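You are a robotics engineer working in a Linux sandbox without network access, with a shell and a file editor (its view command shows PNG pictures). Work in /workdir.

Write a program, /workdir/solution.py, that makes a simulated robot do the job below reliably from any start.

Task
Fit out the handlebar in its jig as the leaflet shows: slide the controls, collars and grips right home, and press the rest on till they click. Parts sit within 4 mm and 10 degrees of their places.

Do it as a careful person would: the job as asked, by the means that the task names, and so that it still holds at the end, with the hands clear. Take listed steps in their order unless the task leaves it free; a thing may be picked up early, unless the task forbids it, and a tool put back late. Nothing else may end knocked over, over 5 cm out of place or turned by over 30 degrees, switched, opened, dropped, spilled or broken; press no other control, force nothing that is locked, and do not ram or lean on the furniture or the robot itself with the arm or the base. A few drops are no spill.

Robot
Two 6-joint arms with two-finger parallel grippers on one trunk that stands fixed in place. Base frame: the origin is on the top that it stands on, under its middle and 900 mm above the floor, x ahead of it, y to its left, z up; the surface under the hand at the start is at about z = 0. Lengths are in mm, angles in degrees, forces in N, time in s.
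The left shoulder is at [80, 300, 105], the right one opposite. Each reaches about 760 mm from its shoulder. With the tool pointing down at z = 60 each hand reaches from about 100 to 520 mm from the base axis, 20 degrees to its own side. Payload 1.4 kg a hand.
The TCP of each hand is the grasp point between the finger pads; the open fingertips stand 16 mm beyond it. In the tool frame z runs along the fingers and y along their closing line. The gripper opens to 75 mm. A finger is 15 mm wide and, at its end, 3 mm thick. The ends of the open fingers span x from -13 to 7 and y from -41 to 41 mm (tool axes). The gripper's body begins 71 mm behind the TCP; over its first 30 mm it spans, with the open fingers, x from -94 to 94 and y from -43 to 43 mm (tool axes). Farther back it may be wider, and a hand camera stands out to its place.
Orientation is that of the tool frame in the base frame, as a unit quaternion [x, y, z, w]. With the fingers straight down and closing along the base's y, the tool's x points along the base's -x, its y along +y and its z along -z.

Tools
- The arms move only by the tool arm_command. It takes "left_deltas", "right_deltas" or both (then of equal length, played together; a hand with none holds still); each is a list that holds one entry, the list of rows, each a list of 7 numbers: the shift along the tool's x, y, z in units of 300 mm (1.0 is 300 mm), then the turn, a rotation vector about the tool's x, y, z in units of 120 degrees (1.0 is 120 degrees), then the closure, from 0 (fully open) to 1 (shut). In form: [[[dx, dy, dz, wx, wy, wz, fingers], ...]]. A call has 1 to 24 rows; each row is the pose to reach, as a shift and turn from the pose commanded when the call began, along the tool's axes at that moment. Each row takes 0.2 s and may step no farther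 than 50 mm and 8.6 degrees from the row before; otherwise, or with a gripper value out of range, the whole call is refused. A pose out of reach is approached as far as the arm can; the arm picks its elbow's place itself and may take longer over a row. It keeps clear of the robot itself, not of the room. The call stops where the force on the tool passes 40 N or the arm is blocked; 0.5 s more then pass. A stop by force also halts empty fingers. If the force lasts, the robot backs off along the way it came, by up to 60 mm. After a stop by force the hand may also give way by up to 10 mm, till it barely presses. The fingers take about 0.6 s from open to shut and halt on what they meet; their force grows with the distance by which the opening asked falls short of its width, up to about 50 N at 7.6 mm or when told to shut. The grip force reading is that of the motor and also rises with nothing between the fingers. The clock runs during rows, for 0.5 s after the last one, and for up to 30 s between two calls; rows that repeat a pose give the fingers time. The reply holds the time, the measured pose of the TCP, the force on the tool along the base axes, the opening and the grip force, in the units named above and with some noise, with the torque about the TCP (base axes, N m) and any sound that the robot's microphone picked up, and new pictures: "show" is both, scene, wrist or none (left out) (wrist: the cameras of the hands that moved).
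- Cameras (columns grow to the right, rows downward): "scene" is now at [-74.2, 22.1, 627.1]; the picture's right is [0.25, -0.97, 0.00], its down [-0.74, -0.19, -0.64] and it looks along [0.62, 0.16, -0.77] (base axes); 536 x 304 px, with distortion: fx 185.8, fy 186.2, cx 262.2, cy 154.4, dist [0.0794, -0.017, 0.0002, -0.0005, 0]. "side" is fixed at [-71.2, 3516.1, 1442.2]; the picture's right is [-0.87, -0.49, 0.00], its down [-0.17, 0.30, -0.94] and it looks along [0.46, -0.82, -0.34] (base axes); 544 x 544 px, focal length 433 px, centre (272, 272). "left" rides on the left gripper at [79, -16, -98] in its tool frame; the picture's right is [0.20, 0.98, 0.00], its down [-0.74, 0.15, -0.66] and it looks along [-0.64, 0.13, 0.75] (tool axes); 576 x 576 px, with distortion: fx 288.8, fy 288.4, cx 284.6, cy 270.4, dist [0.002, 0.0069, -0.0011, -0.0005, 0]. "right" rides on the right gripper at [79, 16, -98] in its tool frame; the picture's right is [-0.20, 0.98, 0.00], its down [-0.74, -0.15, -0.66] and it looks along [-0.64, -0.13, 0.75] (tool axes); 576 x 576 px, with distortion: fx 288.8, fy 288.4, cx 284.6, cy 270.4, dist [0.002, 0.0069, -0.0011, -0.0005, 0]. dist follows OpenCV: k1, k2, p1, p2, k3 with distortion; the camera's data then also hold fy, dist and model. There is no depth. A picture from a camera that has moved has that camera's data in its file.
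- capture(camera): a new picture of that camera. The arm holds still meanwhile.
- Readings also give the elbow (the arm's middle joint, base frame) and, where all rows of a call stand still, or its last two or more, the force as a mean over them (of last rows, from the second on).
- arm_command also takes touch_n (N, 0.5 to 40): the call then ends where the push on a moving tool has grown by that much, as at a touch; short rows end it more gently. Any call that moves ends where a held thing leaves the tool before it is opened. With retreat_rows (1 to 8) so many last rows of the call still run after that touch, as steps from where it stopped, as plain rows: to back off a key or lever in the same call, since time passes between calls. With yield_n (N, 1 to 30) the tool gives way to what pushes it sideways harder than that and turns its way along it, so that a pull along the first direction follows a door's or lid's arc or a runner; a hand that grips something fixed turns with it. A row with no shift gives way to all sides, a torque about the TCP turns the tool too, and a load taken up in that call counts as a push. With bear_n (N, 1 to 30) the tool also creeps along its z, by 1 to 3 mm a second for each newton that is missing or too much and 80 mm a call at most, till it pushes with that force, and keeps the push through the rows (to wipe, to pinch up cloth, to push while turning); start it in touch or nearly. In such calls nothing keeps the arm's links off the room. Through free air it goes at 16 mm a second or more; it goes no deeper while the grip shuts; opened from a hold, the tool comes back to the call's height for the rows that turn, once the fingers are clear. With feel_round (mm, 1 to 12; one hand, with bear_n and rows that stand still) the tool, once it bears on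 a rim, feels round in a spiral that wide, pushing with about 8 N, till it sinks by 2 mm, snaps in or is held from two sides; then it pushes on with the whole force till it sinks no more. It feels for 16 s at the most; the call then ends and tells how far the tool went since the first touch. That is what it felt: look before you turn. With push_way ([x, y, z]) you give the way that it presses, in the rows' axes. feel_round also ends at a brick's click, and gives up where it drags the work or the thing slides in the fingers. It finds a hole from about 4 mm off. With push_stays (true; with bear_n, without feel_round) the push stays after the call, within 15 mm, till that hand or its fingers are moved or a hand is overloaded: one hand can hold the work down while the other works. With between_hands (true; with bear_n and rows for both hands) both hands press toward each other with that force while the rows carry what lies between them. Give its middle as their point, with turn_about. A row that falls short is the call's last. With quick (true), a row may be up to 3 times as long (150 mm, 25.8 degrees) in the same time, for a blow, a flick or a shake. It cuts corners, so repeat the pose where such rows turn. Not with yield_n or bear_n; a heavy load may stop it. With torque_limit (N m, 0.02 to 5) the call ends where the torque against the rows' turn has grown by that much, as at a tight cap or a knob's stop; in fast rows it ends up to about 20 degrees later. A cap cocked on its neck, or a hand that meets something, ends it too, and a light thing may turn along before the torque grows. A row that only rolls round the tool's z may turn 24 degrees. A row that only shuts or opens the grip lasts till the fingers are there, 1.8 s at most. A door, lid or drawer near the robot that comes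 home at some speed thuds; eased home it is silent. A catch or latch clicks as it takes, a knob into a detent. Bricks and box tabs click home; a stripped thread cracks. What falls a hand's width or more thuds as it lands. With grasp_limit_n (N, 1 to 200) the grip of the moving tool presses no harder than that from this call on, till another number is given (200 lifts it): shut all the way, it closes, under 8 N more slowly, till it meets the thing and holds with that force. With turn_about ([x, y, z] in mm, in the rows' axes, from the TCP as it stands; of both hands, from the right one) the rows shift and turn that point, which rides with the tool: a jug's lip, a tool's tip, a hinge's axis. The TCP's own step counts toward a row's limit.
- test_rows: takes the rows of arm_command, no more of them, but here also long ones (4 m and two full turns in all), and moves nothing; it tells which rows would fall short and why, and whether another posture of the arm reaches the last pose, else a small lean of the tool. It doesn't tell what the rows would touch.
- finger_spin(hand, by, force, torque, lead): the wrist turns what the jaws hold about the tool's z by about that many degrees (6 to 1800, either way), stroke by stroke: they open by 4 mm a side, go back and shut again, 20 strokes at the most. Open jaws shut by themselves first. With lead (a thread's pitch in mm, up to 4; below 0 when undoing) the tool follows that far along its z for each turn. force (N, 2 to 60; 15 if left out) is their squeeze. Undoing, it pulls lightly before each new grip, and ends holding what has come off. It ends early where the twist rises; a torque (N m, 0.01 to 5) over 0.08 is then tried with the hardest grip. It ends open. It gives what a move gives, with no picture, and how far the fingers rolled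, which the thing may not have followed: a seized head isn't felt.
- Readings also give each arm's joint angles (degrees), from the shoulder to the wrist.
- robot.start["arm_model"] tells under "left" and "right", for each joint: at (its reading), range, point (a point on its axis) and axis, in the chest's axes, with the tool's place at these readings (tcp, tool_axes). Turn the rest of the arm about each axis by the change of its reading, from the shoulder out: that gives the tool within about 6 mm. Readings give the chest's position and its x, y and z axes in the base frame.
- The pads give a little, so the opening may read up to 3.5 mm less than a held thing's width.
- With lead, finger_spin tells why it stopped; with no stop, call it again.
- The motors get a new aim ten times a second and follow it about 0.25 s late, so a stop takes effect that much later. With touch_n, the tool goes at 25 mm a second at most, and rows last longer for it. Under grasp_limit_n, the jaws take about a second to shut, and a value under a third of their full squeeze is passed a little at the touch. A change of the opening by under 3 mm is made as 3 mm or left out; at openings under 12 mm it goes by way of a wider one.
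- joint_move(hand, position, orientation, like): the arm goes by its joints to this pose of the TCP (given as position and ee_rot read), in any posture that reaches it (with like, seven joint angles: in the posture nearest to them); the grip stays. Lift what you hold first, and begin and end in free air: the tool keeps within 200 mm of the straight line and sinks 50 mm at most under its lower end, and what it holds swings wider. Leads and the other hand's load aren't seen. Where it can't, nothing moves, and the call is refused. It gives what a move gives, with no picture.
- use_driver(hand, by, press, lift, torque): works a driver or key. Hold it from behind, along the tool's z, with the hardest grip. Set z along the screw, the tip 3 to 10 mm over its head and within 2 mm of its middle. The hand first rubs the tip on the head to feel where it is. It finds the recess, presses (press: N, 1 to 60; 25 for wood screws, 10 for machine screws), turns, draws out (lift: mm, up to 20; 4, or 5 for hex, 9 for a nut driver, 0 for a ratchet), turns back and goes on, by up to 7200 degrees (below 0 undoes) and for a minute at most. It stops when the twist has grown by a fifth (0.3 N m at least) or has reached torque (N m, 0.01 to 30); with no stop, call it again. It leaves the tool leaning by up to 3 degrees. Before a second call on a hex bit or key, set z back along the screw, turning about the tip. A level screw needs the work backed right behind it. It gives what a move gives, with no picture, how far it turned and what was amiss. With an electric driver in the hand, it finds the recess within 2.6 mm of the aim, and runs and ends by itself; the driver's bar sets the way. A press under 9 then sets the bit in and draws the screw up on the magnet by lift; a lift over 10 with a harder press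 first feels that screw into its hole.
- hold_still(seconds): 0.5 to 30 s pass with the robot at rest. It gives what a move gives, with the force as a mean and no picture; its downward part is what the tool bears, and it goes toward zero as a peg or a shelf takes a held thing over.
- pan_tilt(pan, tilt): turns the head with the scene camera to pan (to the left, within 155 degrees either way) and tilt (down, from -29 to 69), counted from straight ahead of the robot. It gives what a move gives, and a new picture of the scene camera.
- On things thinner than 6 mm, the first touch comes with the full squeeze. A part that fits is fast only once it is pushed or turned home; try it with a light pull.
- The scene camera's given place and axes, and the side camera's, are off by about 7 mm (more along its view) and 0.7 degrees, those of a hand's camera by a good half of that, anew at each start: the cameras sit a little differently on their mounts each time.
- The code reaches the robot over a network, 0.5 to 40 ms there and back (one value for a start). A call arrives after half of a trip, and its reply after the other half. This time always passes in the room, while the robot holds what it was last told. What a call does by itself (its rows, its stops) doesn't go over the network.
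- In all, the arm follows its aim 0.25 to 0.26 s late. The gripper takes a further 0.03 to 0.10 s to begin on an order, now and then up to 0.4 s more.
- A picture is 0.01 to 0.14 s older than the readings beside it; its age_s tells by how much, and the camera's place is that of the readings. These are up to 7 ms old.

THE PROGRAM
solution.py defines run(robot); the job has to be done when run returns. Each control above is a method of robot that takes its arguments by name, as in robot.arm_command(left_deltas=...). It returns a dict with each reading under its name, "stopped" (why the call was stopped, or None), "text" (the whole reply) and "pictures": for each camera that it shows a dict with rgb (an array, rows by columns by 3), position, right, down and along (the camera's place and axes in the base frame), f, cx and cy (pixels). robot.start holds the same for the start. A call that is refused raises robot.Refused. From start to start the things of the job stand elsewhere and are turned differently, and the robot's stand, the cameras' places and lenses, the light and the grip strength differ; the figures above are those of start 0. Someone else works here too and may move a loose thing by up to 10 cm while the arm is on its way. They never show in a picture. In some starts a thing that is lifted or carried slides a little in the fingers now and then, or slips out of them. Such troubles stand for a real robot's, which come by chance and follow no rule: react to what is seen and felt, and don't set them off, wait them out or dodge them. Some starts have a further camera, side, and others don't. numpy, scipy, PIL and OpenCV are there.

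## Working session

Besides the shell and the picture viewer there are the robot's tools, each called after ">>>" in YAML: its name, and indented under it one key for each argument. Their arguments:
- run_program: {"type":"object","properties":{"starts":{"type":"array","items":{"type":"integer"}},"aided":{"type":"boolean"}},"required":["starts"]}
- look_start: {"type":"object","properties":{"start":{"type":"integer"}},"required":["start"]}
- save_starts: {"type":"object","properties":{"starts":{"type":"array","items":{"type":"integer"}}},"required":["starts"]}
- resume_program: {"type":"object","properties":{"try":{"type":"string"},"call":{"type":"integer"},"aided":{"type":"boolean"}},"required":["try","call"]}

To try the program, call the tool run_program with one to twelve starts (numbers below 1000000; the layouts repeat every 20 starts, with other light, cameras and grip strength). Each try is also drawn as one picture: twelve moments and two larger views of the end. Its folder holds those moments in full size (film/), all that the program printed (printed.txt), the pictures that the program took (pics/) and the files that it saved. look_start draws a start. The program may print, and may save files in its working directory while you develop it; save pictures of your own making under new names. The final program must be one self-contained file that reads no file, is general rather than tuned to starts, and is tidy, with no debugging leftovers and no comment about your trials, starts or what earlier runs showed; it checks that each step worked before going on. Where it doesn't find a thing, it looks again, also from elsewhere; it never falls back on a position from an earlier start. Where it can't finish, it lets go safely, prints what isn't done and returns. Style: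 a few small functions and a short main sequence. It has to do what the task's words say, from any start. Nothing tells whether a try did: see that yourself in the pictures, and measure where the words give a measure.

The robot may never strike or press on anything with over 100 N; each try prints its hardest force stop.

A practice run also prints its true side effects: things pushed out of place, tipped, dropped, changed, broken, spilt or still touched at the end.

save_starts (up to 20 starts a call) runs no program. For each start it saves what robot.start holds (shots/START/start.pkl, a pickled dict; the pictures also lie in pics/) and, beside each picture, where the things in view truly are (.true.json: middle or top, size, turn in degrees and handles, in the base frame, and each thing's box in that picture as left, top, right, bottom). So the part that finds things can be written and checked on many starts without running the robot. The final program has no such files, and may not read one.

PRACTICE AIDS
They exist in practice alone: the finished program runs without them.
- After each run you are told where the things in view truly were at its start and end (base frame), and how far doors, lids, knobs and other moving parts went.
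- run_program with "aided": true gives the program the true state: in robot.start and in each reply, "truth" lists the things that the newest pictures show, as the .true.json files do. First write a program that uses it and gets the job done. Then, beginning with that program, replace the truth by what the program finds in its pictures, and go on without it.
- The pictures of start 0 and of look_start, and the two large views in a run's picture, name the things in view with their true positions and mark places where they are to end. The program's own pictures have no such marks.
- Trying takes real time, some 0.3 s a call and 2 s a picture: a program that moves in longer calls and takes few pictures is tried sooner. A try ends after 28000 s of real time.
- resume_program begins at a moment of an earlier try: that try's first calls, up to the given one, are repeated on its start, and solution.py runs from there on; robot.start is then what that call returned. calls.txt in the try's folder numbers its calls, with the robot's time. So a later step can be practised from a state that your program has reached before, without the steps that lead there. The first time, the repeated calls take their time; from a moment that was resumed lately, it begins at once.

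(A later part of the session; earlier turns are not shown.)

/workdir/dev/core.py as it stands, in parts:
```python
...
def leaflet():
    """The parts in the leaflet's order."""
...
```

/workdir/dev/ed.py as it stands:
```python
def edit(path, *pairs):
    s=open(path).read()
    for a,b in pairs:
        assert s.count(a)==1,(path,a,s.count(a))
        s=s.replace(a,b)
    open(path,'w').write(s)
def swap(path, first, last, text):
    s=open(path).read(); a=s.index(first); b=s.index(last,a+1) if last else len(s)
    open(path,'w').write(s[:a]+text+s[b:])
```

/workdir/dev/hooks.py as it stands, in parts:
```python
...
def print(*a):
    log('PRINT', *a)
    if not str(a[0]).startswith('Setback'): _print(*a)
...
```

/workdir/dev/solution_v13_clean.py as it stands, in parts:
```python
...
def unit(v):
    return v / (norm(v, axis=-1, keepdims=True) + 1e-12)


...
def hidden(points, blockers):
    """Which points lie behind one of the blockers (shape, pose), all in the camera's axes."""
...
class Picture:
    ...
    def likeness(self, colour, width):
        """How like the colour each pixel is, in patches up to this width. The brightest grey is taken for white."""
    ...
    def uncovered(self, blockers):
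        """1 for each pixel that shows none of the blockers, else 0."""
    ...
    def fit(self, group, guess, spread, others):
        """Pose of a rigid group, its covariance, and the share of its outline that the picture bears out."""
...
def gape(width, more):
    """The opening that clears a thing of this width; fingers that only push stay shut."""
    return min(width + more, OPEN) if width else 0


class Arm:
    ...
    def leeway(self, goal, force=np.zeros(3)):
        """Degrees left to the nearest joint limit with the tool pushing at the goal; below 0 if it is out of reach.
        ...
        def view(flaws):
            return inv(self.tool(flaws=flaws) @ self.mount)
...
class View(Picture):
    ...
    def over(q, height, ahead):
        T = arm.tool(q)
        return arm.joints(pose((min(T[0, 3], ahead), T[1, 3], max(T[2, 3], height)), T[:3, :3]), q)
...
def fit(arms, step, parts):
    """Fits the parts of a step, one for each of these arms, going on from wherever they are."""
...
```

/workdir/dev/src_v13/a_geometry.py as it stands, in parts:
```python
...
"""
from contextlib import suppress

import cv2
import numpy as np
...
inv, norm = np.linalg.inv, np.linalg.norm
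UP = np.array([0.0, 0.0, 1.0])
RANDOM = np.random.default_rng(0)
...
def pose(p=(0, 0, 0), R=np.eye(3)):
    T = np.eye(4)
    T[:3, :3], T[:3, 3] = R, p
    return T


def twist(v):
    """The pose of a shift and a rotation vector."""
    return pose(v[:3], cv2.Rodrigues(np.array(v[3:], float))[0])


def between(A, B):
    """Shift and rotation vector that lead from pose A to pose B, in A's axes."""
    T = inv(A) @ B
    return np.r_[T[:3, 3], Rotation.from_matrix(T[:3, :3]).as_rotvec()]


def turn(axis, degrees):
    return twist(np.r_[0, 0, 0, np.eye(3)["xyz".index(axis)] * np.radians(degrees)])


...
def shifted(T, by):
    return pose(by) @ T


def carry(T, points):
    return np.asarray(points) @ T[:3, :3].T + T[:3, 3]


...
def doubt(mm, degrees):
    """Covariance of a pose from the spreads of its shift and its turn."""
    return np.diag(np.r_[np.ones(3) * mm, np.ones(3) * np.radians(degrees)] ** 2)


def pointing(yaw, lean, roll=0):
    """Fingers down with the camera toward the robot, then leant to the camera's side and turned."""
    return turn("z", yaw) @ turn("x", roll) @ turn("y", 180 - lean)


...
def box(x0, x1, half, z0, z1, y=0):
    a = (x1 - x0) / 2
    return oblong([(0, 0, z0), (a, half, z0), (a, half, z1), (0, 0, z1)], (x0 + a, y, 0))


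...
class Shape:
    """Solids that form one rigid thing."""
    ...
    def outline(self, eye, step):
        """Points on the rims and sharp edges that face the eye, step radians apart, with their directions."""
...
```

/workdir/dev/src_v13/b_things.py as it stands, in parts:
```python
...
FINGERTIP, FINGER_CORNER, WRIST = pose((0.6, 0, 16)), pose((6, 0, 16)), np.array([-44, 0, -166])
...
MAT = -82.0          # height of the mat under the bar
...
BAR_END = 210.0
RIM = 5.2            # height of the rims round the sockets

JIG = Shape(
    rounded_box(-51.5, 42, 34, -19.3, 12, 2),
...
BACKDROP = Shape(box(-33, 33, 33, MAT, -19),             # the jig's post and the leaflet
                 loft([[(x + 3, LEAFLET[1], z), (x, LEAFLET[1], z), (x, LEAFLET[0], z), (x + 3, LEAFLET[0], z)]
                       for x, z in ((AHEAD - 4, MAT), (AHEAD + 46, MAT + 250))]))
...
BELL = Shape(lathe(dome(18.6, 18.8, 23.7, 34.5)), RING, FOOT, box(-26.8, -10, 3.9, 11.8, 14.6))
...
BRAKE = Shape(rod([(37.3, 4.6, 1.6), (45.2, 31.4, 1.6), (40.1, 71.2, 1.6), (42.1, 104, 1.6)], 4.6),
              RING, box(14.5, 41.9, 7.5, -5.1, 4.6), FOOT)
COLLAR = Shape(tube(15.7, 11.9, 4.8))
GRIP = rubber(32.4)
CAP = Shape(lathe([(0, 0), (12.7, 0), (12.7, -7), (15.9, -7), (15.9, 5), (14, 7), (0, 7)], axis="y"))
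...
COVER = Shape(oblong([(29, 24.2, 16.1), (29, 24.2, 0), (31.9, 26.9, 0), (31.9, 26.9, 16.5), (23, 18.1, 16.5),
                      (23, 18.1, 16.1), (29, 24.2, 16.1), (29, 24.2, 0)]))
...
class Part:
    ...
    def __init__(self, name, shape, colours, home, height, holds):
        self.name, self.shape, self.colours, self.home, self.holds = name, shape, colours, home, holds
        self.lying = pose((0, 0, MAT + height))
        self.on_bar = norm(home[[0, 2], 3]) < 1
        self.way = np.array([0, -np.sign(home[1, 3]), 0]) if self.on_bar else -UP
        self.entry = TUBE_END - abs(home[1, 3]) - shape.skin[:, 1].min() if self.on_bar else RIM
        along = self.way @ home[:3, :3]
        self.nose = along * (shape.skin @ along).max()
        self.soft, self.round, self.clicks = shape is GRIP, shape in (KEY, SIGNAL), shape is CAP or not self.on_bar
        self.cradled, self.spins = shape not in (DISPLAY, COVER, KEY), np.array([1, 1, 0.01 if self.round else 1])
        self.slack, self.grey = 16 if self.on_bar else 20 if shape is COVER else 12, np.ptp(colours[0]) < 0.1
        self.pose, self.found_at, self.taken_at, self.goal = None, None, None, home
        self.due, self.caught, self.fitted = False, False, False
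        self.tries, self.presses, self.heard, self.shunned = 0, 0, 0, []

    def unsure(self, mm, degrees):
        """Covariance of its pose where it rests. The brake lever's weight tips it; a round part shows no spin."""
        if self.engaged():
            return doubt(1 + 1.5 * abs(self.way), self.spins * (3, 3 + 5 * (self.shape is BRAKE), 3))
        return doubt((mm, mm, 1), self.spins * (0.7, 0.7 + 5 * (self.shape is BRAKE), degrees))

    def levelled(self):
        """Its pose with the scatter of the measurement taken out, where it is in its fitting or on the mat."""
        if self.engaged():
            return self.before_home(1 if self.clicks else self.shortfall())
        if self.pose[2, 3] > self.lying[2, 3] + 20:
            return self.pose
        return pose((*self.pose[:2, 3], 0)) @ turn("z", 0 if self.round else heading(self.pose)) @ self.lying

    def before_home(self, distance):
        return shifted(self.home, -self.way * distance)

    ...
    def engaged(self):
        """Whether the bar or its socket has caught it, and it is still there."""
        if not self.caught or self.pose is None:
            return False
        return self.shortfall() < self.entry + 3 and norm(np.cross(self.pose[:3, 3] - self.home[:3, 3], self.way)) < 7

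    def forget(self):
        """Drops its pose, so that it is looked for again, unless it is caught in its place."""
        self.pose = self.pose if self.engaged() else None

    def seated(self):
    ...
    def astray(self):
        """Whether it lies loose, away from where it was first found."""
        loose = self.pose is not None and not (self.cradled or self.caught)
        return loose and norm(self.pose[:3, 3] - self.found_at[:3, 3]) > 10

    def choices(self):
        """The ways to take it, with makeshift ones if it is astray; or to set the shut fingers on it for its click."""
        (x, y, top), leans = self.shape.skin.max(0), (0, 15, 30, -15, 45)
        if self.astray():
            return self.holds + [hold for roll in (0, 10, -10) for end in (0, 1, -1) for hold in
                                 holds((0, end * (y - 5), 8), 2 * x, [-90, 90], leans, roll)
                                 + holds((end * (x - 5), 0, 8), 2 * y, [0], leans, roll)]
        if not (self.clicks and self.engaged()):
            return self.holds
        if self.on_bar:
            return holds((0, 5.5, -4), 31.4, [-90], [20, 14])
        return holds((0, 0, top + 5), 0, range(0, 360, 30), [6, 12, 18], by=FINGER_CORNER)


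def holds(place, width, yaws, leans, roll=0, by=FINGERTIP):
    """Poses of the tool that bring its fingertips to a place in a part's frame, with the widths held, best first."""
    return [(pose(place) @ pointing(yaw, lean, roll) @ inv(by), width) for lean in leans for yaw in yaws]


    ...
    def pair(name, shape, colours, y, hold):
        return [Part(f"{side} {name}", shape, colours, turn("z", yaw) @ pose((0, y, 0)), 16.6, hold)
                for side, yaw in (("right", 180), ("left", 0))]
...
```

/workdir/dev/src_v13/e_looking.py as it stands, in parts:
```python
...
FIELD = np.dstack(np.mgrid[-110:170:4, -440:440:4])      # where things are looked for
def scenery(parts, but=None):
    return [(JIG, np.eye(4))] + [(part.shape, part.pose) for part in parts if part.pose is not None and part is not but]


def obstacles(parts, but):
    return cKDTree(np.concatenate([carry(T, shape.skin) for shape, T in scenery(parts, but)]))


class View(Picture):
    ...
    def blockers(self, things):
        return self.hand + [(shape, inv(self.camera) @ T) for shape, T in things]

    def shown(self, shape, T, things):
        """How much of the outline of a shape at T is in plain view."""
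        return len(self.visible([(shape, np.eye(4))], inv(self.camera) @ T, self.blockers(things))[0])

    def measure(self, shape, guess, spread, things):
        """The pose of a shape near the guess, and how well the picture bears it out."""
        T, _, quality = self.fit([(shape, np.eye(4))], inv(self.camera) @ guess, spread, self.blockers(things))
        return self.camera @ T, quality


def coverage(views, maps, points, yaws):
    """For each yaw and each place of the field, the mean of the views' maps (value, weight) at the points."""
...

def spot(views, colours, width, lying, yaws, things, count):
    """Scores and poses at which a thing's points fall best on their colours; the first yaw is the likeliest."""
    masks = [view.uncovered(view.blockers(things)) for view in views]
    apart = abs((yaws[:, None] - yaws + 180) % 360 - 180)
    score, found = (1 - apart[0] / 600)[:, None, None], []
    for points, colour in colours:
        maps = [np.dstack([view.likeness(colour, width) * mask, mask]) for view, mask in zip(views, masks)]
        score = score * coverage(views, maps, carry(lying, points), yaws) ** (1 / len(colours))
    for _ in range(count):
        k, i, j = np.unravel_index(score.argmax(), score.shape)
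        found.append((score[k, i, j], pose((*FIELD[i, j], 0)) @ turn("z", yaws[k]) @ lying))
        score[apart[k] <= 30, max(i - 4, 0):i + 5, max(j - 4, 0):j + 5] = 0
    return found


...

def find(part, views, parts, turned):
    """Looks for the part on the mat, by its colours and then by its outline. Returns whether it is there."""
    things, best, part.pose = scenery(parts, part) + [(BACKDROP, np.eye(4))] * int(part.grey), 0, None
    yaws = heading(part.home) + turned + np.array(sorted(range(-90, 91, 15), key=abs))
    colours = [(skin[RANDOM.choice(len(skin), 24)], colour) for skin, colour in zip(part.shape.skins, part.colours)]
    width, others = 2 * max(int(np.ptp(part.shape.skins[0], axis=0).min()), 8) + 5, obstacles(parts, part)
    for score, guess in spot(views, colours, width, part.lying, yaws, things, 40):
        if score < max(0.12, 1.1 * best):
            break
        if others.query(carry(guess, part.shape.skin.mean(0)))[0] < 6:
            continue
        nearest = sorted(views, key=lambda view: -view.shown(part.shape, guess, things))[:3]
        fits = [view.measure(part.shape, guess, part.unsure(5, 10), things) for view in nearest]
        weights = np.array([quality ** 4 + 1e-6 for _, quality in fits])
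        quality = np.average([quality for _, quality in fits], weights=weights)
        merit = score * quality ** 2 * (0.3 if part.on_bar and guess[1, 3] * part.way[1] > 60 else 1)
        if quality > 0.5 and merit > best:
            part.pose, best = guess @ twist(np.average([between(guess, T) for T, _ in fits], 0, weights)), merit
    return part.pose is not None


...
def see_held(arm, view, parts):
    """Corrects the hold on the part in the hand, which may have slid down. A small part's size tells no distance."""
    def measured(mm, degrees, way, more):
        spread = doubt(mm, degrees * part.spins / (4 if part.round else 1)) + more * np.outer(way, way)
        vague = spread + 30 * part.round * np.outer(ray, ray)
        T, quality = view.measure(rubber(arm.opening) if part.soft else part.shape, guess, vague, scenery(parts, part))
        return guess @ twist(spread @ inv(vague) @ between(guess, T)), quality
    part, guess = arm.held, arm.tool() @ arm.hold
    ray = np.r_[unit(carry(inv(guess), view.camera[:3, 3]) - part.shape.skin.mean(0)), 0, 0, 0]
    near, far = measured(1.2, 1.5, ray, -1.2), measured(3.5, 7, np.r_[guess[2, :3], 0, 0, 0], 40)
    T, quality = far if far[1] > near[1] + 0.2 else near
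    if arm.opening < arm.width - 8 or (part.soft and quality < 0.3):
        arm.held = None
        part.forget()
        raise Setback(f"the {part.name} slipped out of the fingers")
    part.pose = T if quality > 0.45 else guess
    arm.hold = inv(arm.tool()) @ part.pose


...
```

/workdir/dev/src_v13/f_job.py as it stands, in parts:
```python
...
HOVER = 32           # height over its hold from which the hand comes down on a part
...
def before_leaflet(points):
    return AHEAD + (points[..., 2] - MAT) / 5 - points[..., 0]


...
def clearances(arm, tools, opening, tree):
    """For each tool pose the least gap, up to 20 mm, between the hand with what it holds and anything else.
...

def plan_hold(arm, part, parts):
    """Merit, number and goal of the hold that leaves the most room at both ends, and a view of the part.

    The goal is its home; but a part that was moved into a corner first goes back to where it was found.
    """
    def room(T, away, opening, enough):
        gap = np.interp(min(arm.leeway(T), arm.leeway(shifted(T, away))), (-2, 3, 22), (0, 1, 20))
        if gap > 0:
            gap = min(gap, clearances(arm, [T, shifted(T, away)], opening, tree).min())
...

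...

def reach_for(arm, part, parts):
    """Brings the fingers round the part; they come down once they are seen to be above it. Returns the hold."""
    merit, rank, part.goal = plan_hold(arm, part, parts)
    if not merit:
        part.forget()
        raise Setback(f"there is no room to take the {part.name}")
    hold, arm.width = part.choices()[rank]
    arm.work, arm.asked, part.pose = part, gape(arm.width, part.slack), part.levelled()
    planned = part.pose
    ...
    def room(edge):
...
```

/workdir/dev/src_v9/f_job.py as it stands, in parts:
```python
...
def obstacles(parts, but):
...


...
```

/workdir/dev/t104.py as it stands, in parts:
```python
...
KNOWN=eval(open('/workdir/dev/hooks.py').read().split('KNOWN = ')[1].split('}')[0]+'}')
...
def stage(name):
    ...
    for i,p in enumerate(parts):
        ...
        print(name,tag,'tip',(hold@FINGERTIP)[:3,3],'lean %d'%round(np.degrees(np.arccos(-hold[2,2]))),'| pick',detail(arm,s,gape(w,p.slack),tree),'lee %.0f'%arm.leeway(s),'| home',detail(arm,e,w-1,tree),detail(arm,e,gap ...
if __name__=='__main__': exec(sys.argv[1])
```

```bash
cd /workdir; export OMP_NUM_THREADS=1 OPENBLAS_NUM_THREADS=1; grep -h PLAN runs/037_start100[2578]/log.txt runs/037_start101[01]/log.txt | sed 's/^\[[0-9]*\] PLAN //' | python -c "
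import sys,re,collections
d=collections.defaultdict(list)
for l in sys.stdin:
    m=re.match(r'(.*?) (left|right) t.*merit ([\d.]+)',l); d[m[1]].append(m[3])
for k,v in d.items(): print(k,' '.join(v))"
cat > /tmp/e1.py <<'EOF'
exec(open('/workdir/dev/ed.py').read())
edit('/workdir/src/b_things.py',
('''        self.slack, self.grey = 16 if self.on_bar else 20 if shape is COVER else 12, np.ptp(colours[0]) < 0.1
        self.pose, self.found_at, self.taken_at, self.goal = None, None, None, home
        self.due, self.caught, self.fitted = False, False, False
''','''        self.slack, self.grey = 16 if self.on_bar else 20 if shape is COVER else 12, np.ptp(colours[0]) < 0.1
        self.rolls, self.middle = shape in (COLLAR, GRIP, CAP), shape.skin.mean(0)
        self.pose, self.found_at, self.taken_at, self.lost_at, self.goal = None, None, None, None, home
        self.due, self.caught, self.fitted, self.fallen, self.tipped = False, False, False, False, False
'''),
('''            return doubt(1 + 1.5 * abs(self.way), self.spins * (3, 3 + 5 * (self.shape is BRAKE), 3))
''','''            return doubt(1 + 1.5 * abs(self.way), self.spins * (3, 3 + 5 * (self.shape is BRAKE), 3))
        if self.tipped:
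            axes = np.kron(np.eye(2), self.pose[:3, :3])
            return axes.T @ doubt((mm, mm, 1), (2, 2, degrees)) @ axes
'''),
('''        if self.pose[2, 3] > self.lying[2, 3] + 20:
''','''        if self.tipped or self.pose[2, 3] > self.lying[2, 3] + 20:
'''),
('''    def forget(self):
        """Drops its pose, so that it is looked for again, unless it is caught in its place."""
        self.pose = self.pose if self.engaged() else None
''','''    def forget(self, fallen=False):
        """Drops its pose, unless it is caught in its place. If it was lost before, it may have fallen over."""
        if not self.engaged():
            self.fallen = fallen or self.lost_at is not None
            self.pose, self.lost_at, self.caught = None, carry(self.pose, self.middle)[:2], False

    def rolled(self, up):
        """The turn that brings its top toward this direction, if it is alike all round the bar."""
        return turn("y", np.degrees(np.arctan2(up[0], up[2])) * self.rolls)

    def upright(self, T):
        return (T @ self.rolled(T[2]))[2, 2] > 0.99 - 0.02 * self.round and abs(T[2, 3] - self.lying[2, 3]) < 3.5

    def settle(self, T):
        """Takes over a pose found after a fall. Of ends that look alike, the one toward the robot is the outer one."""
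        T = T @ self.rolled(T[2])
        if self.shape in (COLLAR, GRIP) and T[:3, 1] @ (self.home[:3, 1] - (1.5, 0, 0)) < 0:
            T = T @ turn("z", 180)
        self.pose, self.fallen, self.tipped = T, True, not self.upright(T)

    def tumbles(self):
        """Its poses on the mat, upright and tipped every way."""
        turns = [turn("x", np.degrees(np.arccos(1 - k / 30))) @ turn("z", 137.5 * k) for k in range(61)]
        return [shifted(T, UP * (MAT + 2 - carry(T, self.shape.skin)[:, 2].min())) for T in turns]

    def dots(self):
        """Some points of each coloured solid, with its colour."""
        return [(skin[RANDOM.choice(len(skin), 24)], colour) for skin, colour in zip(self.shape.skins, self.colours)]

    def cradle(self):
        """Points on the frame that it lay in, and on the block that the brake lever rested on."""
        low = self.shape.skin[carry(self.lying, self.shape.skin)[:, 2] < MAT + 9]
        (x, y, _), floor = low.max(0) + 4, MAT - self.lying[2, 3]
        block = [box(33, 53, 10, floor, -3, 70)] * (self.shape is BRAKE)
        return carry(self.found_at, Shape(box(-x, x, y, floor, floor + 6), *block).skin)
'''),
('''    def choices(self):
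        """The ways to take it, with makeshift ones if it is astray; or to set the shut fingers on it for its click."""
        (x, y, top), leans = self.shape.skin.max(0), (0, 15, 30, -15, 45)
        if self.astray():
''','''    def pinches(self):
        """Holds from all round in which the part lies midway between the fingers, the deep ones first."""
        point, found = carry(self.holds[0][0], FINGERTIP[:3, 3]) * (1, 0, 1) + 4 * UP, []
        yaws = (-90, 90) if self.rolls else range(0, 360, 30 if self.round or self.shape is BELL else 90)
        for depth, spin, yaw, lean in product((4, 1, -2), range(0, 360, 30 if self.rolls else 360), yaws, LEANS):
            hold = pose(point) @ turn("y", spin) @ pointing(yaw, lean) @ pose((0, 0, depth)) @ inv(FINGERTIP)
            x, y, z = carry(inv(hold), self.shape.skin).T
            y = y[(abs(z + 1) < 17) & (x < 6.7) & (x > 0.88 * z - 19.5)]
            if len(y) and abs(y.max() + y.min()) < 2.5:
                found.append((hold, np.ptp(y)))
        return found

    def choices(self):
        """The ways to take it, with makeshift ones if it is astray; or to set the shut fingers on it for its click."""
        (x, y, top), leans = self.shape.skin.max(0), (0, 15, 30, -15, 45)
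        if self.fallen and not self.caught and (self.tipped or self.cradled):
            return self.holds + self.pinches()
        if self.astray():
'''),
('''RIM = 5.2            # height of the rims round the sockets
''','''RIM = 5.2            # height of the rims round the sockets
LEANS = range(-56, 57, 4)
'''))
edit('/workdir/src/a_geometry.py',('from contextlib import suppress\n','from contextlib import suppress\nfrom itertools import product\n'))
edit('/workdir/src/e_looking.py',
('''    return cKDTree(np.concatenate([carry(T, shape.skin) for shape, T in scenery(parts, but)]))
''','''    """The points of everything but one part. The cradles matter only to a part that has fallen among them."""
    cradles = [part.cradle() for part in parts if but.fallen and part.cradled and part.found_at is not None]
    return cKDTree(np.concatenate([carry(T, shape.skin) for shape, T in scenery(parts, but)] + cradles))
'''.replace('but.fallen','but and but.fallen').replace(' if but and but.fallen and part.cradled and part.found_at is not None]',' if part.cradled and part.found_at is not None] if but and but.fallen else []')),
('''def spot(views, colours, width, lying, yaws, things, count):
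    """Scores and poses at which a thing's points fall best on their colours; the first yaw is the likeliest."""
    masks = [view.uncovered(view.blockers(things)) for view in views]
    apart = abs((yaws[:, None] - yaws + 180) % 360 - 180)
    score, found = (1 - apart[0] / 600)[:, None, None], []
    for points, colour in colours:
        maps = [np.dstack([view.likeness(colour, width) * mask, mask]) for view, mask in zip(views, masks)]
        score = score * coverage(views, maps, carry(lying, points), yaws) ** (1 / len(colours))
''','''def scores(views, dots, width, lyings, yaws, things):
    """For each lying, yaw and place of the field, how well a thing's dots fall on their colours."""
    masks, score = [view.uncovered(view.blockers(things)) for view in views], 1
    for points, colour in dots:
        maps = [np.dstack([view.likeness(colour, width) * mask, mask]) for view, mask in zip(views, masks)]
        score = score * np.array([coverage(views, maps, carry(lying, points), yaws) for lying in lyings])
    return score ** (1 / len(dots))


def spot(views, dots, width, lying, yaws, things, count):
    """The best scores of a thing in one lying, with their poses; the first yaw is the likeliest."""
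    apart, found = abs((yaws[:, None] - yaws + 180) % 360 - 180), []
    score = scores(views, dots, width, [lying], yaws, things)[0] * (1 - apart[0] / 600)[:, None, None]
'''),
('''def find(part, views, parts, turned):
    """Looks for the part on the mat, by its colours and then by its outline. Returns whether it is there."""
    things, best, part.pose = scenery(parts, part) + [(BACKDROP, np.eye(4))] * int(part.grey), 0, None
''','''def surroundings(part, parts):
    return scenery(parts, part) + [(BACKDROP, np.eye(4))] * int(part.grey)


def blend(guess, fits):
    """The mean pose and quality of the fits to several views; the good ones count most."""
    poses, qualities = [between(guess, T) for T, _ in fits], np.array([quality for _, quality in fits])
    return guess @ twist(np.average(poses, 0, qualities ** 4 + 1e-6)), np.average(qualities, 0, qualities ** 4 + 1e-6)


def find(part, views, parts, turned):
    """Looks for the part on the mat, by its colours and then by its outline. Returns whether it is there."""
    things, best, part.pose = surroundings(part, parts), 0, None
'''),
('''    colours = [(skin[RANDOM.choice(len(skin), 24)], colour) for skin, colour in zip(part.shape.skins, part.colours)]
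''',''),
('spot(views, colours, width, part.lying, yaws, things, 40)','spot(views, part.dots(), width, part.lying, yaws, things, 40)'),
('carry(guess, part.shape.skin.mean(0))','carry(guess, part.middle)'),
('''        fits = [view.measure(part.shape, guess, part.unsure(5, 10), things) for view in nearest]
        weights = np.array([quality ** 4 + 1e-6 for _, quality in fits])
        quality = np.average([quality for _, quality in fits], weights=weights)
''','''        T, quality = blend(guess, [view.measure(part.shape, guess, part.unsure(5, 10), things) for view in nearest])
'''),
('''            part.pose, best = guess @ twist(np.average([between(guess, T) for T, _ in fits], 0, weights)), merit
    return part.pose is not None
''','''            part.pose, best = T, merit
    return part.pose is not None


def likeliest(part, views, region, parts):
    """For each way that a fallen part may lie, the pose in this region of the field that its colours favour."""
    lyings, yaws, found = part.tumbles(), range(0, 360, 30), []
    maps = scores(views, part.dots(), 61, lyings, yaws, surroundings(part, parts)) * region
    for (lying, yaw), score in zip(product(lyings, yaws), maps.reshape(-1, region.size)):
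        found.append((score.max(), pose((*FIELD.reshape(-1, 2)[score.argmax()], 0)) @ turn("z", yaw) @ lying))
    return sorted(found, key=lambda guess: -guess[0])


def find_fallen(part, views, place, parts):
    """The pose of the part near this place, however it lies, from ever fewer and finer fits; or None."""
    def judged(guess, views, spread):
        fits = [view.measure(part.shape, guess, spread, things) for view in views]
        merit = np.mean([(fit[1] - 0.4) * view.shown(part.shape, fit[0], things) for view, fit in zip(views, fits)])
        T, quality = blend(guess, fits)
        return merit * (1 + 0.1 * part.upright(T)), T, quality
    things, guesses = surroundings(part, parts), likeliest(part, views, norm(FIELD - place, axis=2) < 70, parts)
    views = sorted(views, key=lambda view: -view.shown(part.shape, guesses[0][1], things))
    for keep, count, mm, degrees in ((400, 1, 4, 12), (60, 3, 3, 8), (15, 3, 2, 4), (5, 3, 1.5, 2)):
        guesses = [judged(guess[1], views[:count], doubt(mm, degrees)) for guess in guesses[:keep]]
        guesses.sort(key=lambda guess: -guess[0])
    merit, T, quality = guesses[0]
    return T if merit > 10 and quality > 0.55 else None
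'''),
('carry(inv(guess), view.camera[:3, 3]) - part.shape.skin.mean(0)','carry(inv(guess), view.camera[:3, 3]) - part.middle'),
('''        arm.held = None
        part.forget()
''','''        arm.held = None
        part.forget(fallen=True)
'''))
EOF
python /tmp/e1.py; grep -n "cradles =" src/e_looking.py
```

```text
light switch 0.06 0.02 0.04 0.03 0.01 0.00 0.02 0.00
bell 0.37 0.61 0.59 0.37 0.70 0.70
throttle 0.66 0.68 0.68 0.68 0.68 0.68
brake lever 0.00 0.00 0.00 0.00 0.00 0.01 0.01
right collar 0.41 0.41 0.41 0.41 0.42 0.41
left collar 0.08 0.01 0.12 0.07 0.03 0.07
right grip 0.56 0.56 0.56 0.56 0.56 0.59
left grip 0.56 0.56 0.56 0.27 0.11 0.56
right end cap 1.50 1.27 1.50 1.50 1.50 1.50 1.50
left end cap 1.18 1.18 1.18 1.18 0.21 1.18
display 1.12 1.12 1.12 1.12 1.12 1.12
cover 0.65 0.69 0.69 0.80 0.74 0.69 0.69
key 0.57 0.84 0.57 1.07 0.57 0.57 0.57 0.57
lamp 0.50 0.50 0.50 0.78 0.50 0.50
right signal 0.86 0.85 1.34 0.87 0.91 0.85
left signal 1.12 1.12 0.96 0.64 1.13 1.12 0.86
14:    cradles = [part.cradle() for part in parts if part.cradled and part.found_at is not None] if but and but.fallen else []
```

```bash
cd /workdir; export OMP_NUM_THREADS=1 OPENBLAS_NUM_THREADS=1; cat > /tmp/e2.py <<'EOF'
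exec(open('/workdir/dev/ed.py').read())
edit('/workdir/src/e_looking.py',
('''    cradles = [part.cradle() for part in parts if part.cradled and part.found_at is not None] if but and but.fallen else []
    return cKDTree(np.concatenate([carry(T, shape.skin) for shape, T in scenery(parts, but)] + cradles))
''','''    points = [carry(T, shape.skin) for shape, T in scenery(parts, but)]
    if but and but.fallen:
        points += [part.cradle() for part in parts if part.cradled and part.found_at is not None]
    return cKDTree(np.concatenate(points))
'''))
EOF
python /tmp/e2.py; ./mk.sh full; python dev/t104.py "
for n,s in (('light switch','right'),('brake lever','left'),('left collar','left'),('bell','left'),('throttle','right')): show(n,s,stage(n).holds)"; python - <<'EOF'
import sys; sys.argv=['x']
exec(open('/workdir/dev/core.py').read())
import time
for p in leaflet():
    t=time.time(); h=p.pinches(); print(p.name,len(h),sorted(set(round(w) for _,w in h)),round(time.time()-t,2))
EOF
```

```text
light switch  tip [-4.2  0.  -6. ] lean 20 | pick [ 2.2  4.1 11.6 36.5] lee 8 | home [ 8.9  1.6 55.9 52.1] [14.2  6.2] lee 21
light switch  tip [-4.2  0.  -6. ] lean 25 | pick [ 0.9  3.6  9.9 38. ] lee 11 | home [ 9.1  2.5 52.7 41.8] [14.4  6.4] lee 23
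light switch  tip [-4.2  0.  -6. ] lean 30 | pick [ 0.4  3.   8.2 40.2] lee 13 | home [ 9.4  3.1 49.  31.1] [14.6  6.8] lee 24
brake lever  tip [13.3  1.2 -7.5] lean 36 | pick [16.7  1.4 28.  46.2] lee 10 | home [25.4  1.9 42.8 18.4] [25.4  6.3] lee 29
brake lever  tip [13.3  1.2 -7.5] lean 34 | pick [16.9  0.4 26.2 51.1] lee 12 | home [25.3  1.6 44.5 21.5] [25.3  5.8] lee 28
left collar  tip [ 0.  2. -3.] lean 30 | pick [12.5 12.5 26.7 55.8] lee 6 | home [ 1.9  1.6 52.4 40.3] [3.5 5.5] lee 27
left collar  tip [ 0.  2. -3.] lean 20 | pick [ 5.3 13.2 16.  78.8] lee 18 | home [ 0.8  0.7 53.3 56.1] [2.5 5.2] lee 24
left collar  tip [ 0.  2. -3.] lean 10 | pick [ 5.7 13.4  7.1 91.9] lee 28 | home [ 0.6  1.  47.1 74.3] [1.3 5.4] lee 21
bell  tip [ 0.  0. 19.] lean 15 | pick [17.4 40.5 23.7 78.4] lee 23 | home [13.  14.  83.9 86.6] [16.7 17.8] lee 20
throttle  tip [-10.   0. -12.] lean 38 | pick [12.  12.  42.1 35.9] lee 29 | home [12.1  3.8 36.4 11.4] [17.3  6.7] lee 28
light switch 348 [18, 39, 40] 0.04
bell 1042 [36, 37] 0.12
throttle 348 [18, 49, 51] 0.04
brake lever 272 [18, 19, 58, 59, 60] 0.04
right collar 2086 [30, 31] 0.22
left collar 2086 [30, 31] 0.22
right grip 360 [30, 31, 32, 33] 0.26
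left grip 360 [30, 31, 32, 33] 0.27
right end cap 1764 [30, 31, 32] 0.23
left end cap 1764 [30, 31, 32] 0.22
display 292 [30, 31, 34, 36, 40, 43, 49] 0.04
cover 348 [54, 64] 0.04
key 912 [0, 2, 5, 7, 8, 10, 11, 12, 14] 0.1
lamp 348 [31, 32] 0.04
right signal 1044 [19, 20] 0.1
left signal 1044 [19, 20] 0.1
```

```bash
cd /workdir; export OMP_NUM_THREADS=1 OPENBLAS_NUM_THREADS=1; cat > /tmp/e3.py <<'EOF'
exec(open('/workdir/dev/ed.py').read())
edit('/workdir/src/b_things.py',('if len(y) and abs(y.max() + y.min()) < 2.5:','if len(y) and y.max() > 6.5 and abs(y.max() + y.min()) < 2.5:'))
swap('/workdir/src/f_job.py','def plan_hold(','def reach_for(','''def room(arm, T, away, opening, enough, tree):
    """From 0 to 1, how much room the hand and the joints have at T and a way off it."""
    gap = T[2, 2] < -0.5 and np.interp(min(arm.leeway(T), arm.leeway(shifted(T, away))), (-2, 3, 22), (0, 1, 20))
    if gap > 0:
        gap = min(gap, clearances(arm, [T, shifted(T, away)], opening, tree).min())
    return np.clip(gap / enough, 0, 1) ** 2


def stands(arm, part, tree):
    """Poses at which a fallen part can be stood up on the open mat; the brake lever stands only in its cradle."""
    if part.shape is BRAKE:
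        return [part.taken_at]
    places = product((70, 100), (100, 140, 180), range(0, 360, 45))
    poses = [pose((x, y * arm.outward, 0)) @ turn("z", yaw) @ part.lying for x, y, yaw in places]
    return [T for T in poses if tree.query(carry(T, part.shape.skin))[0].min() > 10]


def plan_hold(arm, part, parts):
    """Merit, number and goal of the hold that leaves the most room at both ends, and a view of the part.

    The goal is its home. But a part that was moved into a corner first goes back to where it was found,
    and one that has fallen so that it can't be fitted from there is first stood up.
    """
    def in_view(T, at):
        eye = inv(T @ arm.mount)
        blockers = [(shape, eye @ there) for shape, there in scenery(parts, part)]
        return 1.1 - hidden(carry(eye @ at, part.shape.skin[::5]), blockers).mean()

    def taking(hold, width, at, enough=7):
        merit = room(arm, at @ hold, UP * HOVER, gape(width, part.slack), enough, tree)
        return merit and merit * in_view(shifted(at @ hold, UP * HOVER), at) * in_view(at @ hold, at)

    def fitting(hold, width):
        end = part.home @ hold
        merit = room(arm, end, -part.way * (part.entry + 15), gape(width, 8), 5, tree) * in_view(end, part.home) ** 3
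        return merit * np.exp(min(arm.leeway(end, part.way * 28 * part.clicks) - 5, 0) / 3)

    def relays(merit, rank, goals):
        hold, width = choices[rank]
        for worth, goal in goals:
            goal = goal @ inv(part.rolled(-hold[:3, 2]))
            if merit * worth > max(plan[0] for plan in plans):
                yield merit * worth * room(arm, goal @ hold, UP * HOVER, gape(width, part.slack), 4, tree), rank, goal
    tree, plans, choices, goals = obstacles(parts, part), [(0, 0, part.home)], part.choices(), []
    if part.astray() or not part.due:
        goals = [(1 / (5 + abs(yaw) / 3), part.found_at @ turn("z", yaw)) for yaw in (0, 45, -45, 90, -90)]
    if part.toppled():
        worth, best = max(((fitting(*choice), choice) for choice in part.holds), key=lambda pair: pair[0])
        goals = [(worth * taking(*best, goal) / 5, goal) for goal in stands(arm, part, tree)]
    for rank, choice in enumerate(choices):
        direct = part.caught or rank < len(part.holds)
        merit = np.exp(-rank / len(choices) / 2 - 2 * part.shunned.count((arm, rank)))
        merit *= taking(*choice, part.levelled(), 7 if direct or not part.toppled() else 4)
        if merit and part.due and direct:
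            plans.append((merit * fitting(*choice), rank, part.home))
        for plan in relays(merit, rank, goals):
            plans.append(plan)
    return max(plans, key=lambda plan: plan[0])


''')
edit('/workdir/src/b_things.py',
('''        if self.fallen and not self.caught and (self.tipped or self.cradled):
''','''        if self.toppled():
'''),
('''    def pinches(self):''','''    def toppled(self):
        """Whether a fall may have left it so that it has to be stood up before it can be fitted."""
        return self.fallen and not self.caught and (self.tipped or self.cradled)

    def pinches(self):'''))
EOF
python /tmp/e3.py; ./mk.sh full
cat > dev/t112.py <<'EOF'
# Monte Carlo of the righting planner: t112.py n name...
import sys,time; args=sys.argv[1:]; sys.argv=['x']; exec(open('/workdir/dev/t104.py').read().split("if __name__")[0])
rng=np.random.default_rng(int(args[0])//100)
def rest(p):
    S=p.shape.skin-p.middle; u=unit(rng.normal(size=3)); h=lambda u:(-S@u).max()
    for s in (0.05,)*150+(0.01,)*100:
        v=unit(u+s*rng.normal(size=3))
        if h(v)<h(u): u=v
    a=unit(np.cross(u,rng.normal(size=3))); R=np.array([a,np.cross(u,a),u])
    return R,h(u)
for name in args[1:]:
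  ok=0
  for k in range(int(args[0])%100):
    p=stage(name)
    for q in parts: q.found_at=q.taken_at=pose(np.r_[np.subtract(KNOWN[q.name],(250,70)),0],q.home[:3,:3])@q.lying; q.fallen=q.tipped=False
    p.due=True; tree=obstacles(parts,p); end=p.before_home(p.entry+20)[:3,3]
    for _ in range(300):
        R,h=rest(p); s=max(rng.uniform(-0.3,0.9),0); xy=(p.found_at[:3,3]*(1-s)+end*s)[:2]+rng.normal(size=2)*15
        if p.shape is BRAKE: R=(turn('z',rng.normal()*15)@turn('y',rng.uniform(5,40))@turn('x',rng.uniform(-10,3)))[:3,:3]; h=(-(p.shape.skin-p.middle)@R[2]).max()+rng.uniform(0,4)*0; xy=xy*0.3+0.7*p.found_at[:2,3]+(R@p.middle)[:2]
        T=pose(np.r_[xy,MAT+h]-R@p.middle,R); P=carry(T,p.shape.skin)
        if tree.query(P)[0].min()>2.5 and before_leaflet(P).min()>0: break
    p.settle(T); t0=time.time()
    cand=[a for a in arms.values() if not p.on_bar or a.outward*p.home[1,3]>0]
    (m,rank,goal),arm=max(((plan_hold(a,p,parts),a) for a in cand),key=lambda x:x[0][0]); hold,w=p.choices()[rank]; tree=obstacles(parts,p)
    def d(T): return 'yaw %d lean %d roll %d gap %.1f lee %.0f'%(np.degrees(np.arctan2(-T[0,1],T[1,1])),np.degrees(np.arctan2(-T[2,0],-T[2,2])),np.degrees(np.arcsin(T[2,1])),clearances(arm,[T],gape(w,p.slack),tree)[0],arm.leeway(T))
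    print(name[:9],xy.round(),'up',(p.pose[2,:3]).round(1),'m %.3f'%m,*(['DIRECT' if goal is p.home else 'relay',d(p.pose@hold),'|',d(goal@hold),goal[:2,3]] if m else ['NONE']),'t %.0f'%(time.time()-t0),flush=True)
EOF
(python dev/t112.py 8 bell "brake lever" "right collar" > /tmp/m1.txt 2>&1 &); timeout 500 python dev/t112.py 6 "light switch" throttle lamp "left signal" > /tmp/m2.txt 2>&1; cat /tmp/m1.txt /tmp/m2.txt
```

```text
bell [ 90. 168.] up [-0.  -1.   0.2] m 0.000 NONE t 2
bell [ 90. 154.] up [ 0.3 -0.9  0.2] m 0.000 NONE t 3
bell [ 74. 177.] up [ 0.1 -1.   0.2] m 0.000 NONE t 3
bell [135. 139.] up [ 0.3 -0.9  0.2] m 0.028 relay yaw -28 lean 50 roll 19 gap 1.9 lee 20 | yaw 89 lean -28 roll 0 gap 11.5 lee 26 [ 70. 180.] t 3
bell [107. 171.] up [0.9 0.  0.5] m 0.092 relay yaw -50 lean -7 roll 26 gap 4.7 lee 24 | yaw -105 lean 52 roll 0 gap 3.9 lee 10 [ 70. 100.] t 4
bell [101. 155.] up [0.9 0.  0.5] m 0.010 relay yaw -85 lean -6 roll 0 gap 8.5 lee 23 | yaw -90 lean 56 roll 0 gap 1.9 lee 28 [ 70. 100.] t 7
bell [ 72. 174.] up [0.2 1.  0.2] m 0.000 NONE t 3
bell [125. 140.] up [0.  1.  0.2] m 0.092 relay yaw 6 lean 44 roll 0 gap 4.0 lee 31 | yaw 90 lean -31 roll 0 gap 7.9 lee 28 [ 70. 140.] t 5
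brake lev [ 42. 230.] up [-0.4 -0.   0.9] m 0.000 relay yaw 2 lean -18 roll -2 gap 6.8 lee 15 | yaw 0 lean 4 roll 0 gap 14.7 lee 27 [ 40. 222.] t 4
brake lev [ 44. 243.] up [-0.6  0.   0.8] m 0.000 relay yaw 9 lean -18 roll 1 gap 5.8 lee 16 | yaw 0 lean 16 roll 0 gap 13.5 lee 30 [ 40. 222.] t 2
brake lev [ 53. 241.] up [-0.3 -0.2  0.9] m 0.000 relay yaw -16 lean -15 roll -8 gap 13.6 lee 15 | yaw 0 lean 4 roll 0 gap 14.7 lee 27 [ 40. 222.] t 4
brake lev [ 45. 246.] up [-0.3  0.   1. ] m 0.007 DIRECT yaw -88 lean 31 roll -16 gap 0.8 lee 11 | yaw -90 lean 34 roll 0 gap 8.0 lee 28 [ 0. 83.] t 4
brake lev [ 55. 239.] up [-0.6 -0.1  0.8] m 0.000 relay yaw -8 lean -14 roll -6 gap 17.3 lee 15 | yaw 0 lean 20 roll 0 gap 8.3 lee 31 [ 40. 222.] t 2
brake lev [ 46. 250.] up [-0.5  0.   0.9] m 0.000 relay yaw 19 lean -18 roll 1 gap 5.9 lee 15 | yaw 0 lean 11 roll 0 gap 14.5 lee 29 [ 40. 222.] t 3
brake lev [ 51. 245.] up [-0.1 -0.   1. ] m 0.001 DIRECT yaw -77 lean 34 roll -6 gap 0.5 lee 24 | yaw -90 lean 34 roll 0 gap 8.0 lee 28 [ 0. 83.] t 4
brake lev [ 43. 245.] up [-0.2 -0.   1. ] m 0.080 DIRECT yaw -64 lean 36 roll -13 gap 2.6 lee 26 | yaw -90 lean 34 roll 0 gap 8.0 lee 28 [ 0. 83.] t 4
right col [ -10. -224.] up [-0.  0.  1.] m 0.008 relay yaw -35 lean -16 roll 29 gap 1.7 lee 33 | yaw 90 lean -15 roll 0 gap 7.8 lee 13 [ 100. -180.] t 11
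right col [ -13. -280.] up [ 0. -0.  1.] m 0.518 DIRECT yaw 76 lean 20 roll 0 gap 9.3 lee 32 | yaw 90 lean 20 roll 0 gap 6.2 lee 23 [ -0. -97.] t 10
right col [  -3. -237.] up [0. 1. 0.] m 0.038 relay yaw 169 lean -38 roll 0 gap 2.7 lee 21 | yaw 90 lean 52 roll 0 gap 4.8 lee 28 [ 100. -140.] t 13
right col [ -18. -213.] up [0. 0. 1.] m 0.010 relay yaw 147 lean -31 roll -29 gap 2.8 lee 22 | yaw -90 lean -31 roll 0 gap 8.3 lee 7 [ 100. -140.] t 11
right col [ -18. -285.] up [0. 0. 1.] m 0.518 DIRECT yaw -49 lean 19 roll 0 gap 7.1 lee 31 | yaw 90 lean 20 roll 0 gap 6.2 lee 23 [ -0. -97.] t 10
right col [ -25. -258.] up [0. 1. 0.] m 0.040 relay yaw 160 lean -38 roll 0 gap 2.7 lee 23 | yaw 90 lean 52 roll 0 gap 5.0 lee 28 [ 100. -140.] t 10
right col [  10. -237.] up [-0.  1.  0.] m 0.007 relay yaw 177 lean -38 roll 0 gap 1.1 lee 6 | yaw 90 lean 52 roll 0 gap 4.8 lee 28 [ 100. -140.] t 11
light swi [  48. -161.] up [ 0. -1.  0.] m 0.000 NONE t 1
light swi [ 96. -35.] up [-0. -1. -0.] m 0.000 NONE t 1
light swi [  95. -116.] up [-0.2 -0.  -1. ] m 0.000 NONE t 1
light swi [ 80. -68.] up [-0. -1. -0.] m 0.000 relay yaw 81 lean 50 roll 0 gap 1.2 lee 29 | yaw -90 lean -40 roll 0 gap 1.6 lee 0 [ 100. -100.] t 3
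light swi [  34. -147.] up [0.8 0.  0.6] m 0.001 relay yaw 28 lean -13 roll 0 gap 8.0 lee 10 | yaw 89 lean 40 roll 0 gap 4.8 lee 28 [  70. -140.] t 3
light swi [143.  29.] up [ 0. -1.  0.] m 0.000 NONE t 2
throttle [  75. -257.] up [ 0. -1.  0.] m 0.000 NONE t 2
throttle [  57. -251.] up [ 0.5 -0.   0.8] m 0.157 relay yaw 108 lean 31 roll 0 gap 6.5 lee 21 | yaw 0 lean 0 roll 0 gap 6.1 lee 16 [ 100. -100.] t 5
throttle [  43. -257.] up [ 0.5 -0.   0.8] m 0.133 relay yaw 96 lean 31 roll 0 gap 5.7 lee 29 | yaw 0 lean 0 roll 0 gap 6.7 lee 16 [ 100. -100.] t 8
throttle [   4. -253.] up [ 0.5 -0.   0.8] m 0.003 relay yaw -24 lean 51 roll 0 gap 0.6 lee 31 | yaw 0 lean 20 roll 0 gap 10.5 lee 24 [ 100. -140.] t 5
throttle [  75. -258.] up [0. 1. 0.] m 0.000 NONE t 2
throttle [  33. -262.] up [0. 1. 0.] m 0.000 NONE t 2
lamp [72. 56.] up [0.  0.9 0.4] m 0.000 relay yaw -120 lean 45 roll 0 gap 1.6 lee 7 | yaw 90 lean -19 roll 0 gap 3.5 lee 28 [ 70. 180.] t 7
lamp [101.  72.] up [0. 1. 0.] m 0.000 NONE t 4
lamp [79. 57.] up [-1.  0.  0.] m 0.000 NONE t 3
lamp [129.  54.] up [ 0.8 -0.4  0.5] m 0.000 NONE t 8
lamp [119. 164.] up [0.  0.9 0.4] m 0.001 relay yaw -103 lean 29 roll 0 gap 13.7 lee 15 | yaw 90 lean -35 roll 0 gap 5.9 lee 28 [ 70. 180.] t 8
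lamp [93. 71.] up [ 0.8 -0.4  0.5] m 0.000 NONE t 9
left sign [ 135. -214.] up [-0.1  0.8  0.6] m 0.001 relay yaw 12 lean 51 roll -17 gap 0.6 lee 33 | yaw 119 lean 4 roll 0 gap 2.9 lee 20 [ 100. -140.] t 28
left sign [  78. -114.] up [ 0.5 -0.2 -0.8] m 0.000 NONE t 5
left sign [ 106. -177.] up [ 0.  -0.1 -1. ] m 0.000 NONE t 5
left sign [ 121. -113.] up [-0.8  0.6 -0. ] m 0.000 NONE t 6
left sign [121. -87.] up [ 0.3  0.9 -0. ] m 0.000 NONE t 8
left sign [91. 17.] up [0.1 1.  0. ] m 0.000 relay yaw -87 lean 45 roll -6 gap 0.2 lee 27 | yaw 90 lean -44 roll 0 gap 0.2 lee 28 [100. 100.] t 7
```

```bash
cd /workdir; export OMP_NUM_THREADS=1 OPENBLAS_NUM_THREADS=1; cat > dev/t113.py <<'EOF'
# feasible leans by hand yaw at places on the mat (tip height h): least and most lean with gap>=2, leeway>=4
import sys,time; args=sys.argv[1:]; sys.argv=['x']; exec(open('/workdir/dev/t104.py').read().split("if __name__")[0])
name,side,h,op=args[0],args[1],float(args[2]),float(args[3]); p=stage(name); arm=arms[side]; p.fallen=True
for q in parts: q.found_at=pose(np.r_[np.subtract(KNOWN[q.name],(250,70)),0],q.home[:3,:3])@q.lying
tree=obstacles(parts,p); Y=range(-150,181,30); print(' '*12,*['%8d'%y for y in Y])
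for xy in eval(args[4]):
    row=[]
    for yaw in Y:
        ok=[l for l in range(-64,72,4) for T in [pose((*xy,MAT+h))@pointing(yaw,l)@inv(FINGERTIP)] if min(arm.leeway(T),arm.leeway(shifted(T,UP*32)))>=4 and clearances(arm,[T,shifted(T,UP*32)],op,tree).min()>=2]
        row.append('%4d..%-2d'%(min(ok),max(ok)) if ok else '       -')
    print('%12s'%(xy,),*row,flush=True)
EOF
(python dev/t113.py bell left 17 53 "[(70,100),(70,160),(100,140),(125,150),(0,200),(40,190)]" > /tmp/m1.txt &) ; python dev/t113.py bell left 46 53 "[(70,100),(70,140),(70,180),(100,100),(100,140),(124,142),(0,280)]" > /tmp/m2.txt; python dev/t113.py "light switch" right 9 56 "[(48,-161),(96,-35),(95,-116),(-60,-170)]" >> /tmp/m2.txt; python dev/t113.py "light switch" right 21 56 "[(70,-100),(70,-140),(100,-100),(100,-140),(70,-180)]" >> /tmp/m2.txt; cat /tmp/m1.txt /tmp/m2.txt
```

```text
                 -150     -120      -90      -60      -30        0       30       60       90      120      150      180
   (70, 100)        -   20..36   12..16        -        -        -   -4..4   -16..8     0..8         -        -        -
   (70, 160)        -   20..24    0..16   -4..8    -4..16    0..32   -4..16  -20..8    -4..16        -        -        -
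  (100, 140)        -    4..28    0..40    0..40   12..40    8..44   12..12    0..12  -16..20        -        -        -
  (125, 150)        -   -8..16   -4..40   24..32        -        -        -        -  -28..24        -        -        -
    (0, 200)        -        -        -        -        -        -        -        -        -        -        -        -
   (40, 190)        -        -        -        -        -        -        -        -        -        -        -        -
                 -150     -120      -90      -60      -30        0       30       60       90      120      150      180
   (70, 100)        -    4..36   -4..48    4..36    8..36   -4..40   -8..24  -40..24  -16..8         -        -        -
   (70, 140)        -    0..28  -12..48  -12..36   -8..36   -4..44   -8..28  -36..24  -36..16        -        -        -
   (70, 180)        -    0..16  -16..52  -16..36   -8..36   -4..44  -12..36  -28..24  -44..28        -        -        -
  (100, 100)        -   -8..32   -4..48   -4..28    8..52    4..44    8..24   -4..24  -40..12        -        -        -
  (100, 140)        -  -12..28  -12..48   -4..52    8..52    4..56    8..24   -4..24  -40..20        -        -        -
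  (124, 142)        -  -20..20  -20..52   20..60   20..24   12..60   20..24   20..28  -44..24        -        -        -
    (0, 280)        -        -  -16..20   -4..48  -20..60  -16..60  -16..60  -20..44  -36..24  -60..20  -60..-12        -
                 -150     -120      -90      -60      -30        0       30       60       90      120      150      180
  (48, -161)        -        -        -        -  -12..-4  -12..16  -12..0         -        -        -        -        -
   (96, -35)        -        -        -        -        -    0..4         -        -        -        -        -        -
  (95, -116)        -        -        -    0..8     8..8     4..24    8..8         -    8..36    8..36        -        -
 (-60, -170)        -        -        -        -   28..40   16..52   28..52   36..52        -  -40..-12  -40..8   -40..0 
                 -150     -120      -90      -60      -30        0       30       60       90      120      150      180
  (70, -100)        -        -        -  -20..12   -8..4         -        -        -    8..20   20..44        -        -
  (70, -140)        -        -        -  -20..12   -8..16   -4..32   -8..20    0..12    0..20   20..40   16..20        -
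 (100, -100)        -        -        -    4..16   12..12    4..8    12..40   20..20    8..44    4..32        -        -
 (100, -140)        -        -  -28..-24    4..16   12..16    4..48   12..40    4..44   -4..40    0..32    4..8         -
  (70, -180)        -        -  -32..-12  -20..12   -8..16    8..32        -  -12..12   -4..48   20..40        -        -
```

```bash
cd /workdir; export OMP_NUM_THREADS=1 OPENBLAS_NUM_THREADS=1; cat > dev/t114.py <<'EOF'
import sys,time; args=sys.argv[1:]; sys.argv=['x']; exec(open('/workdir/dev/t104.py').read().split("if __name__")[0])
for name,side in (('light switch','right'),('bell','left'),('left collar','left'),('right collar','right'),('left end cap','left'),('right end cap','right')):
    p=stage(name); arm=arms[side]; tree=obstacles(parts,p); point=carry(p.holds[0][0],FINGERTIP[:3,3])*(1,0,1)+4*UP; w=p.holds[0][1]
    for yaw in (-90,90):
        row=[]
        for lean in range(-90,91,10):
            hold=pose(point)@pointing(yaw,lean)@pose((0,0,3))@inv(FINGERTIP); Ts=[p.before_home(max(p.entry-d,0))@hold for d in (25,-20)]
            g,l=clearances(arm,Ts,w+8,tree).min(),min(arm.leeway(T) for T in Ts)
            if g>1.5 and l>0: row.append('%d:%.0f/%.0f'%(lean,g,l))
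        print(name,yaw,*row)
EOF
python dev/t114.py
```

```text
light switch -90 -60:6/27 -50:9/22 -40:9/17 -30:9/11 -20:9/5
light switch 90 -20:9/3 -10:9/10 0:9/17 10:9/21 20:9/25 30:9/28 40:9/29 50:9/29 60:9/26
bell -90 -30:18/3 -20:19/6 -10:19/8 0:19/9 10:20/7 20:19/4
bell 90 -40:18/0 -30:18/4 -20:18/6 -10:19/8 0:19/9 10:20/7 20:19/3
left collar -90 -20:5/10 -10:9/13 0:9/14 10:9/13 20:9/10 30:9/6
left collar 90 -50:9/4 -40:9/7 -30:9/10 -20:9/12 -10:9/13 0:9/13 10:9/11 20:9/7
right collar -90 -20:9/2 -10:9/9 0:9/16 10:9/21 20:9/25 30:9/28 40:9/29 50:9/30 60:9/28
right collar 90 -60:9/25 -50:9/20 -40:9/15 -30:9/10 -20:9/4
left end cap -90 -20:4/11 -10:4/13 0:4/14 10:5/13 20:5/10 30:5/6
left end cap 90 -50:6/3 -40:5/7 -30:4/10 -20:4/12 -10:4/13 0:4/14 10:4/12 20:4/9 30:4/4
right end cap -90 -20:4/4 -10:4/10 0:4/16 10:5/21 20:5/25 30:5/27 40:5/29 50:5/29 60:5/27 70:5/12
right end cap 90 -70:2/19 -60:6/28 -50:6/29 -40:5/24 -30:4/17 -20:4/10 -10:4/4
```

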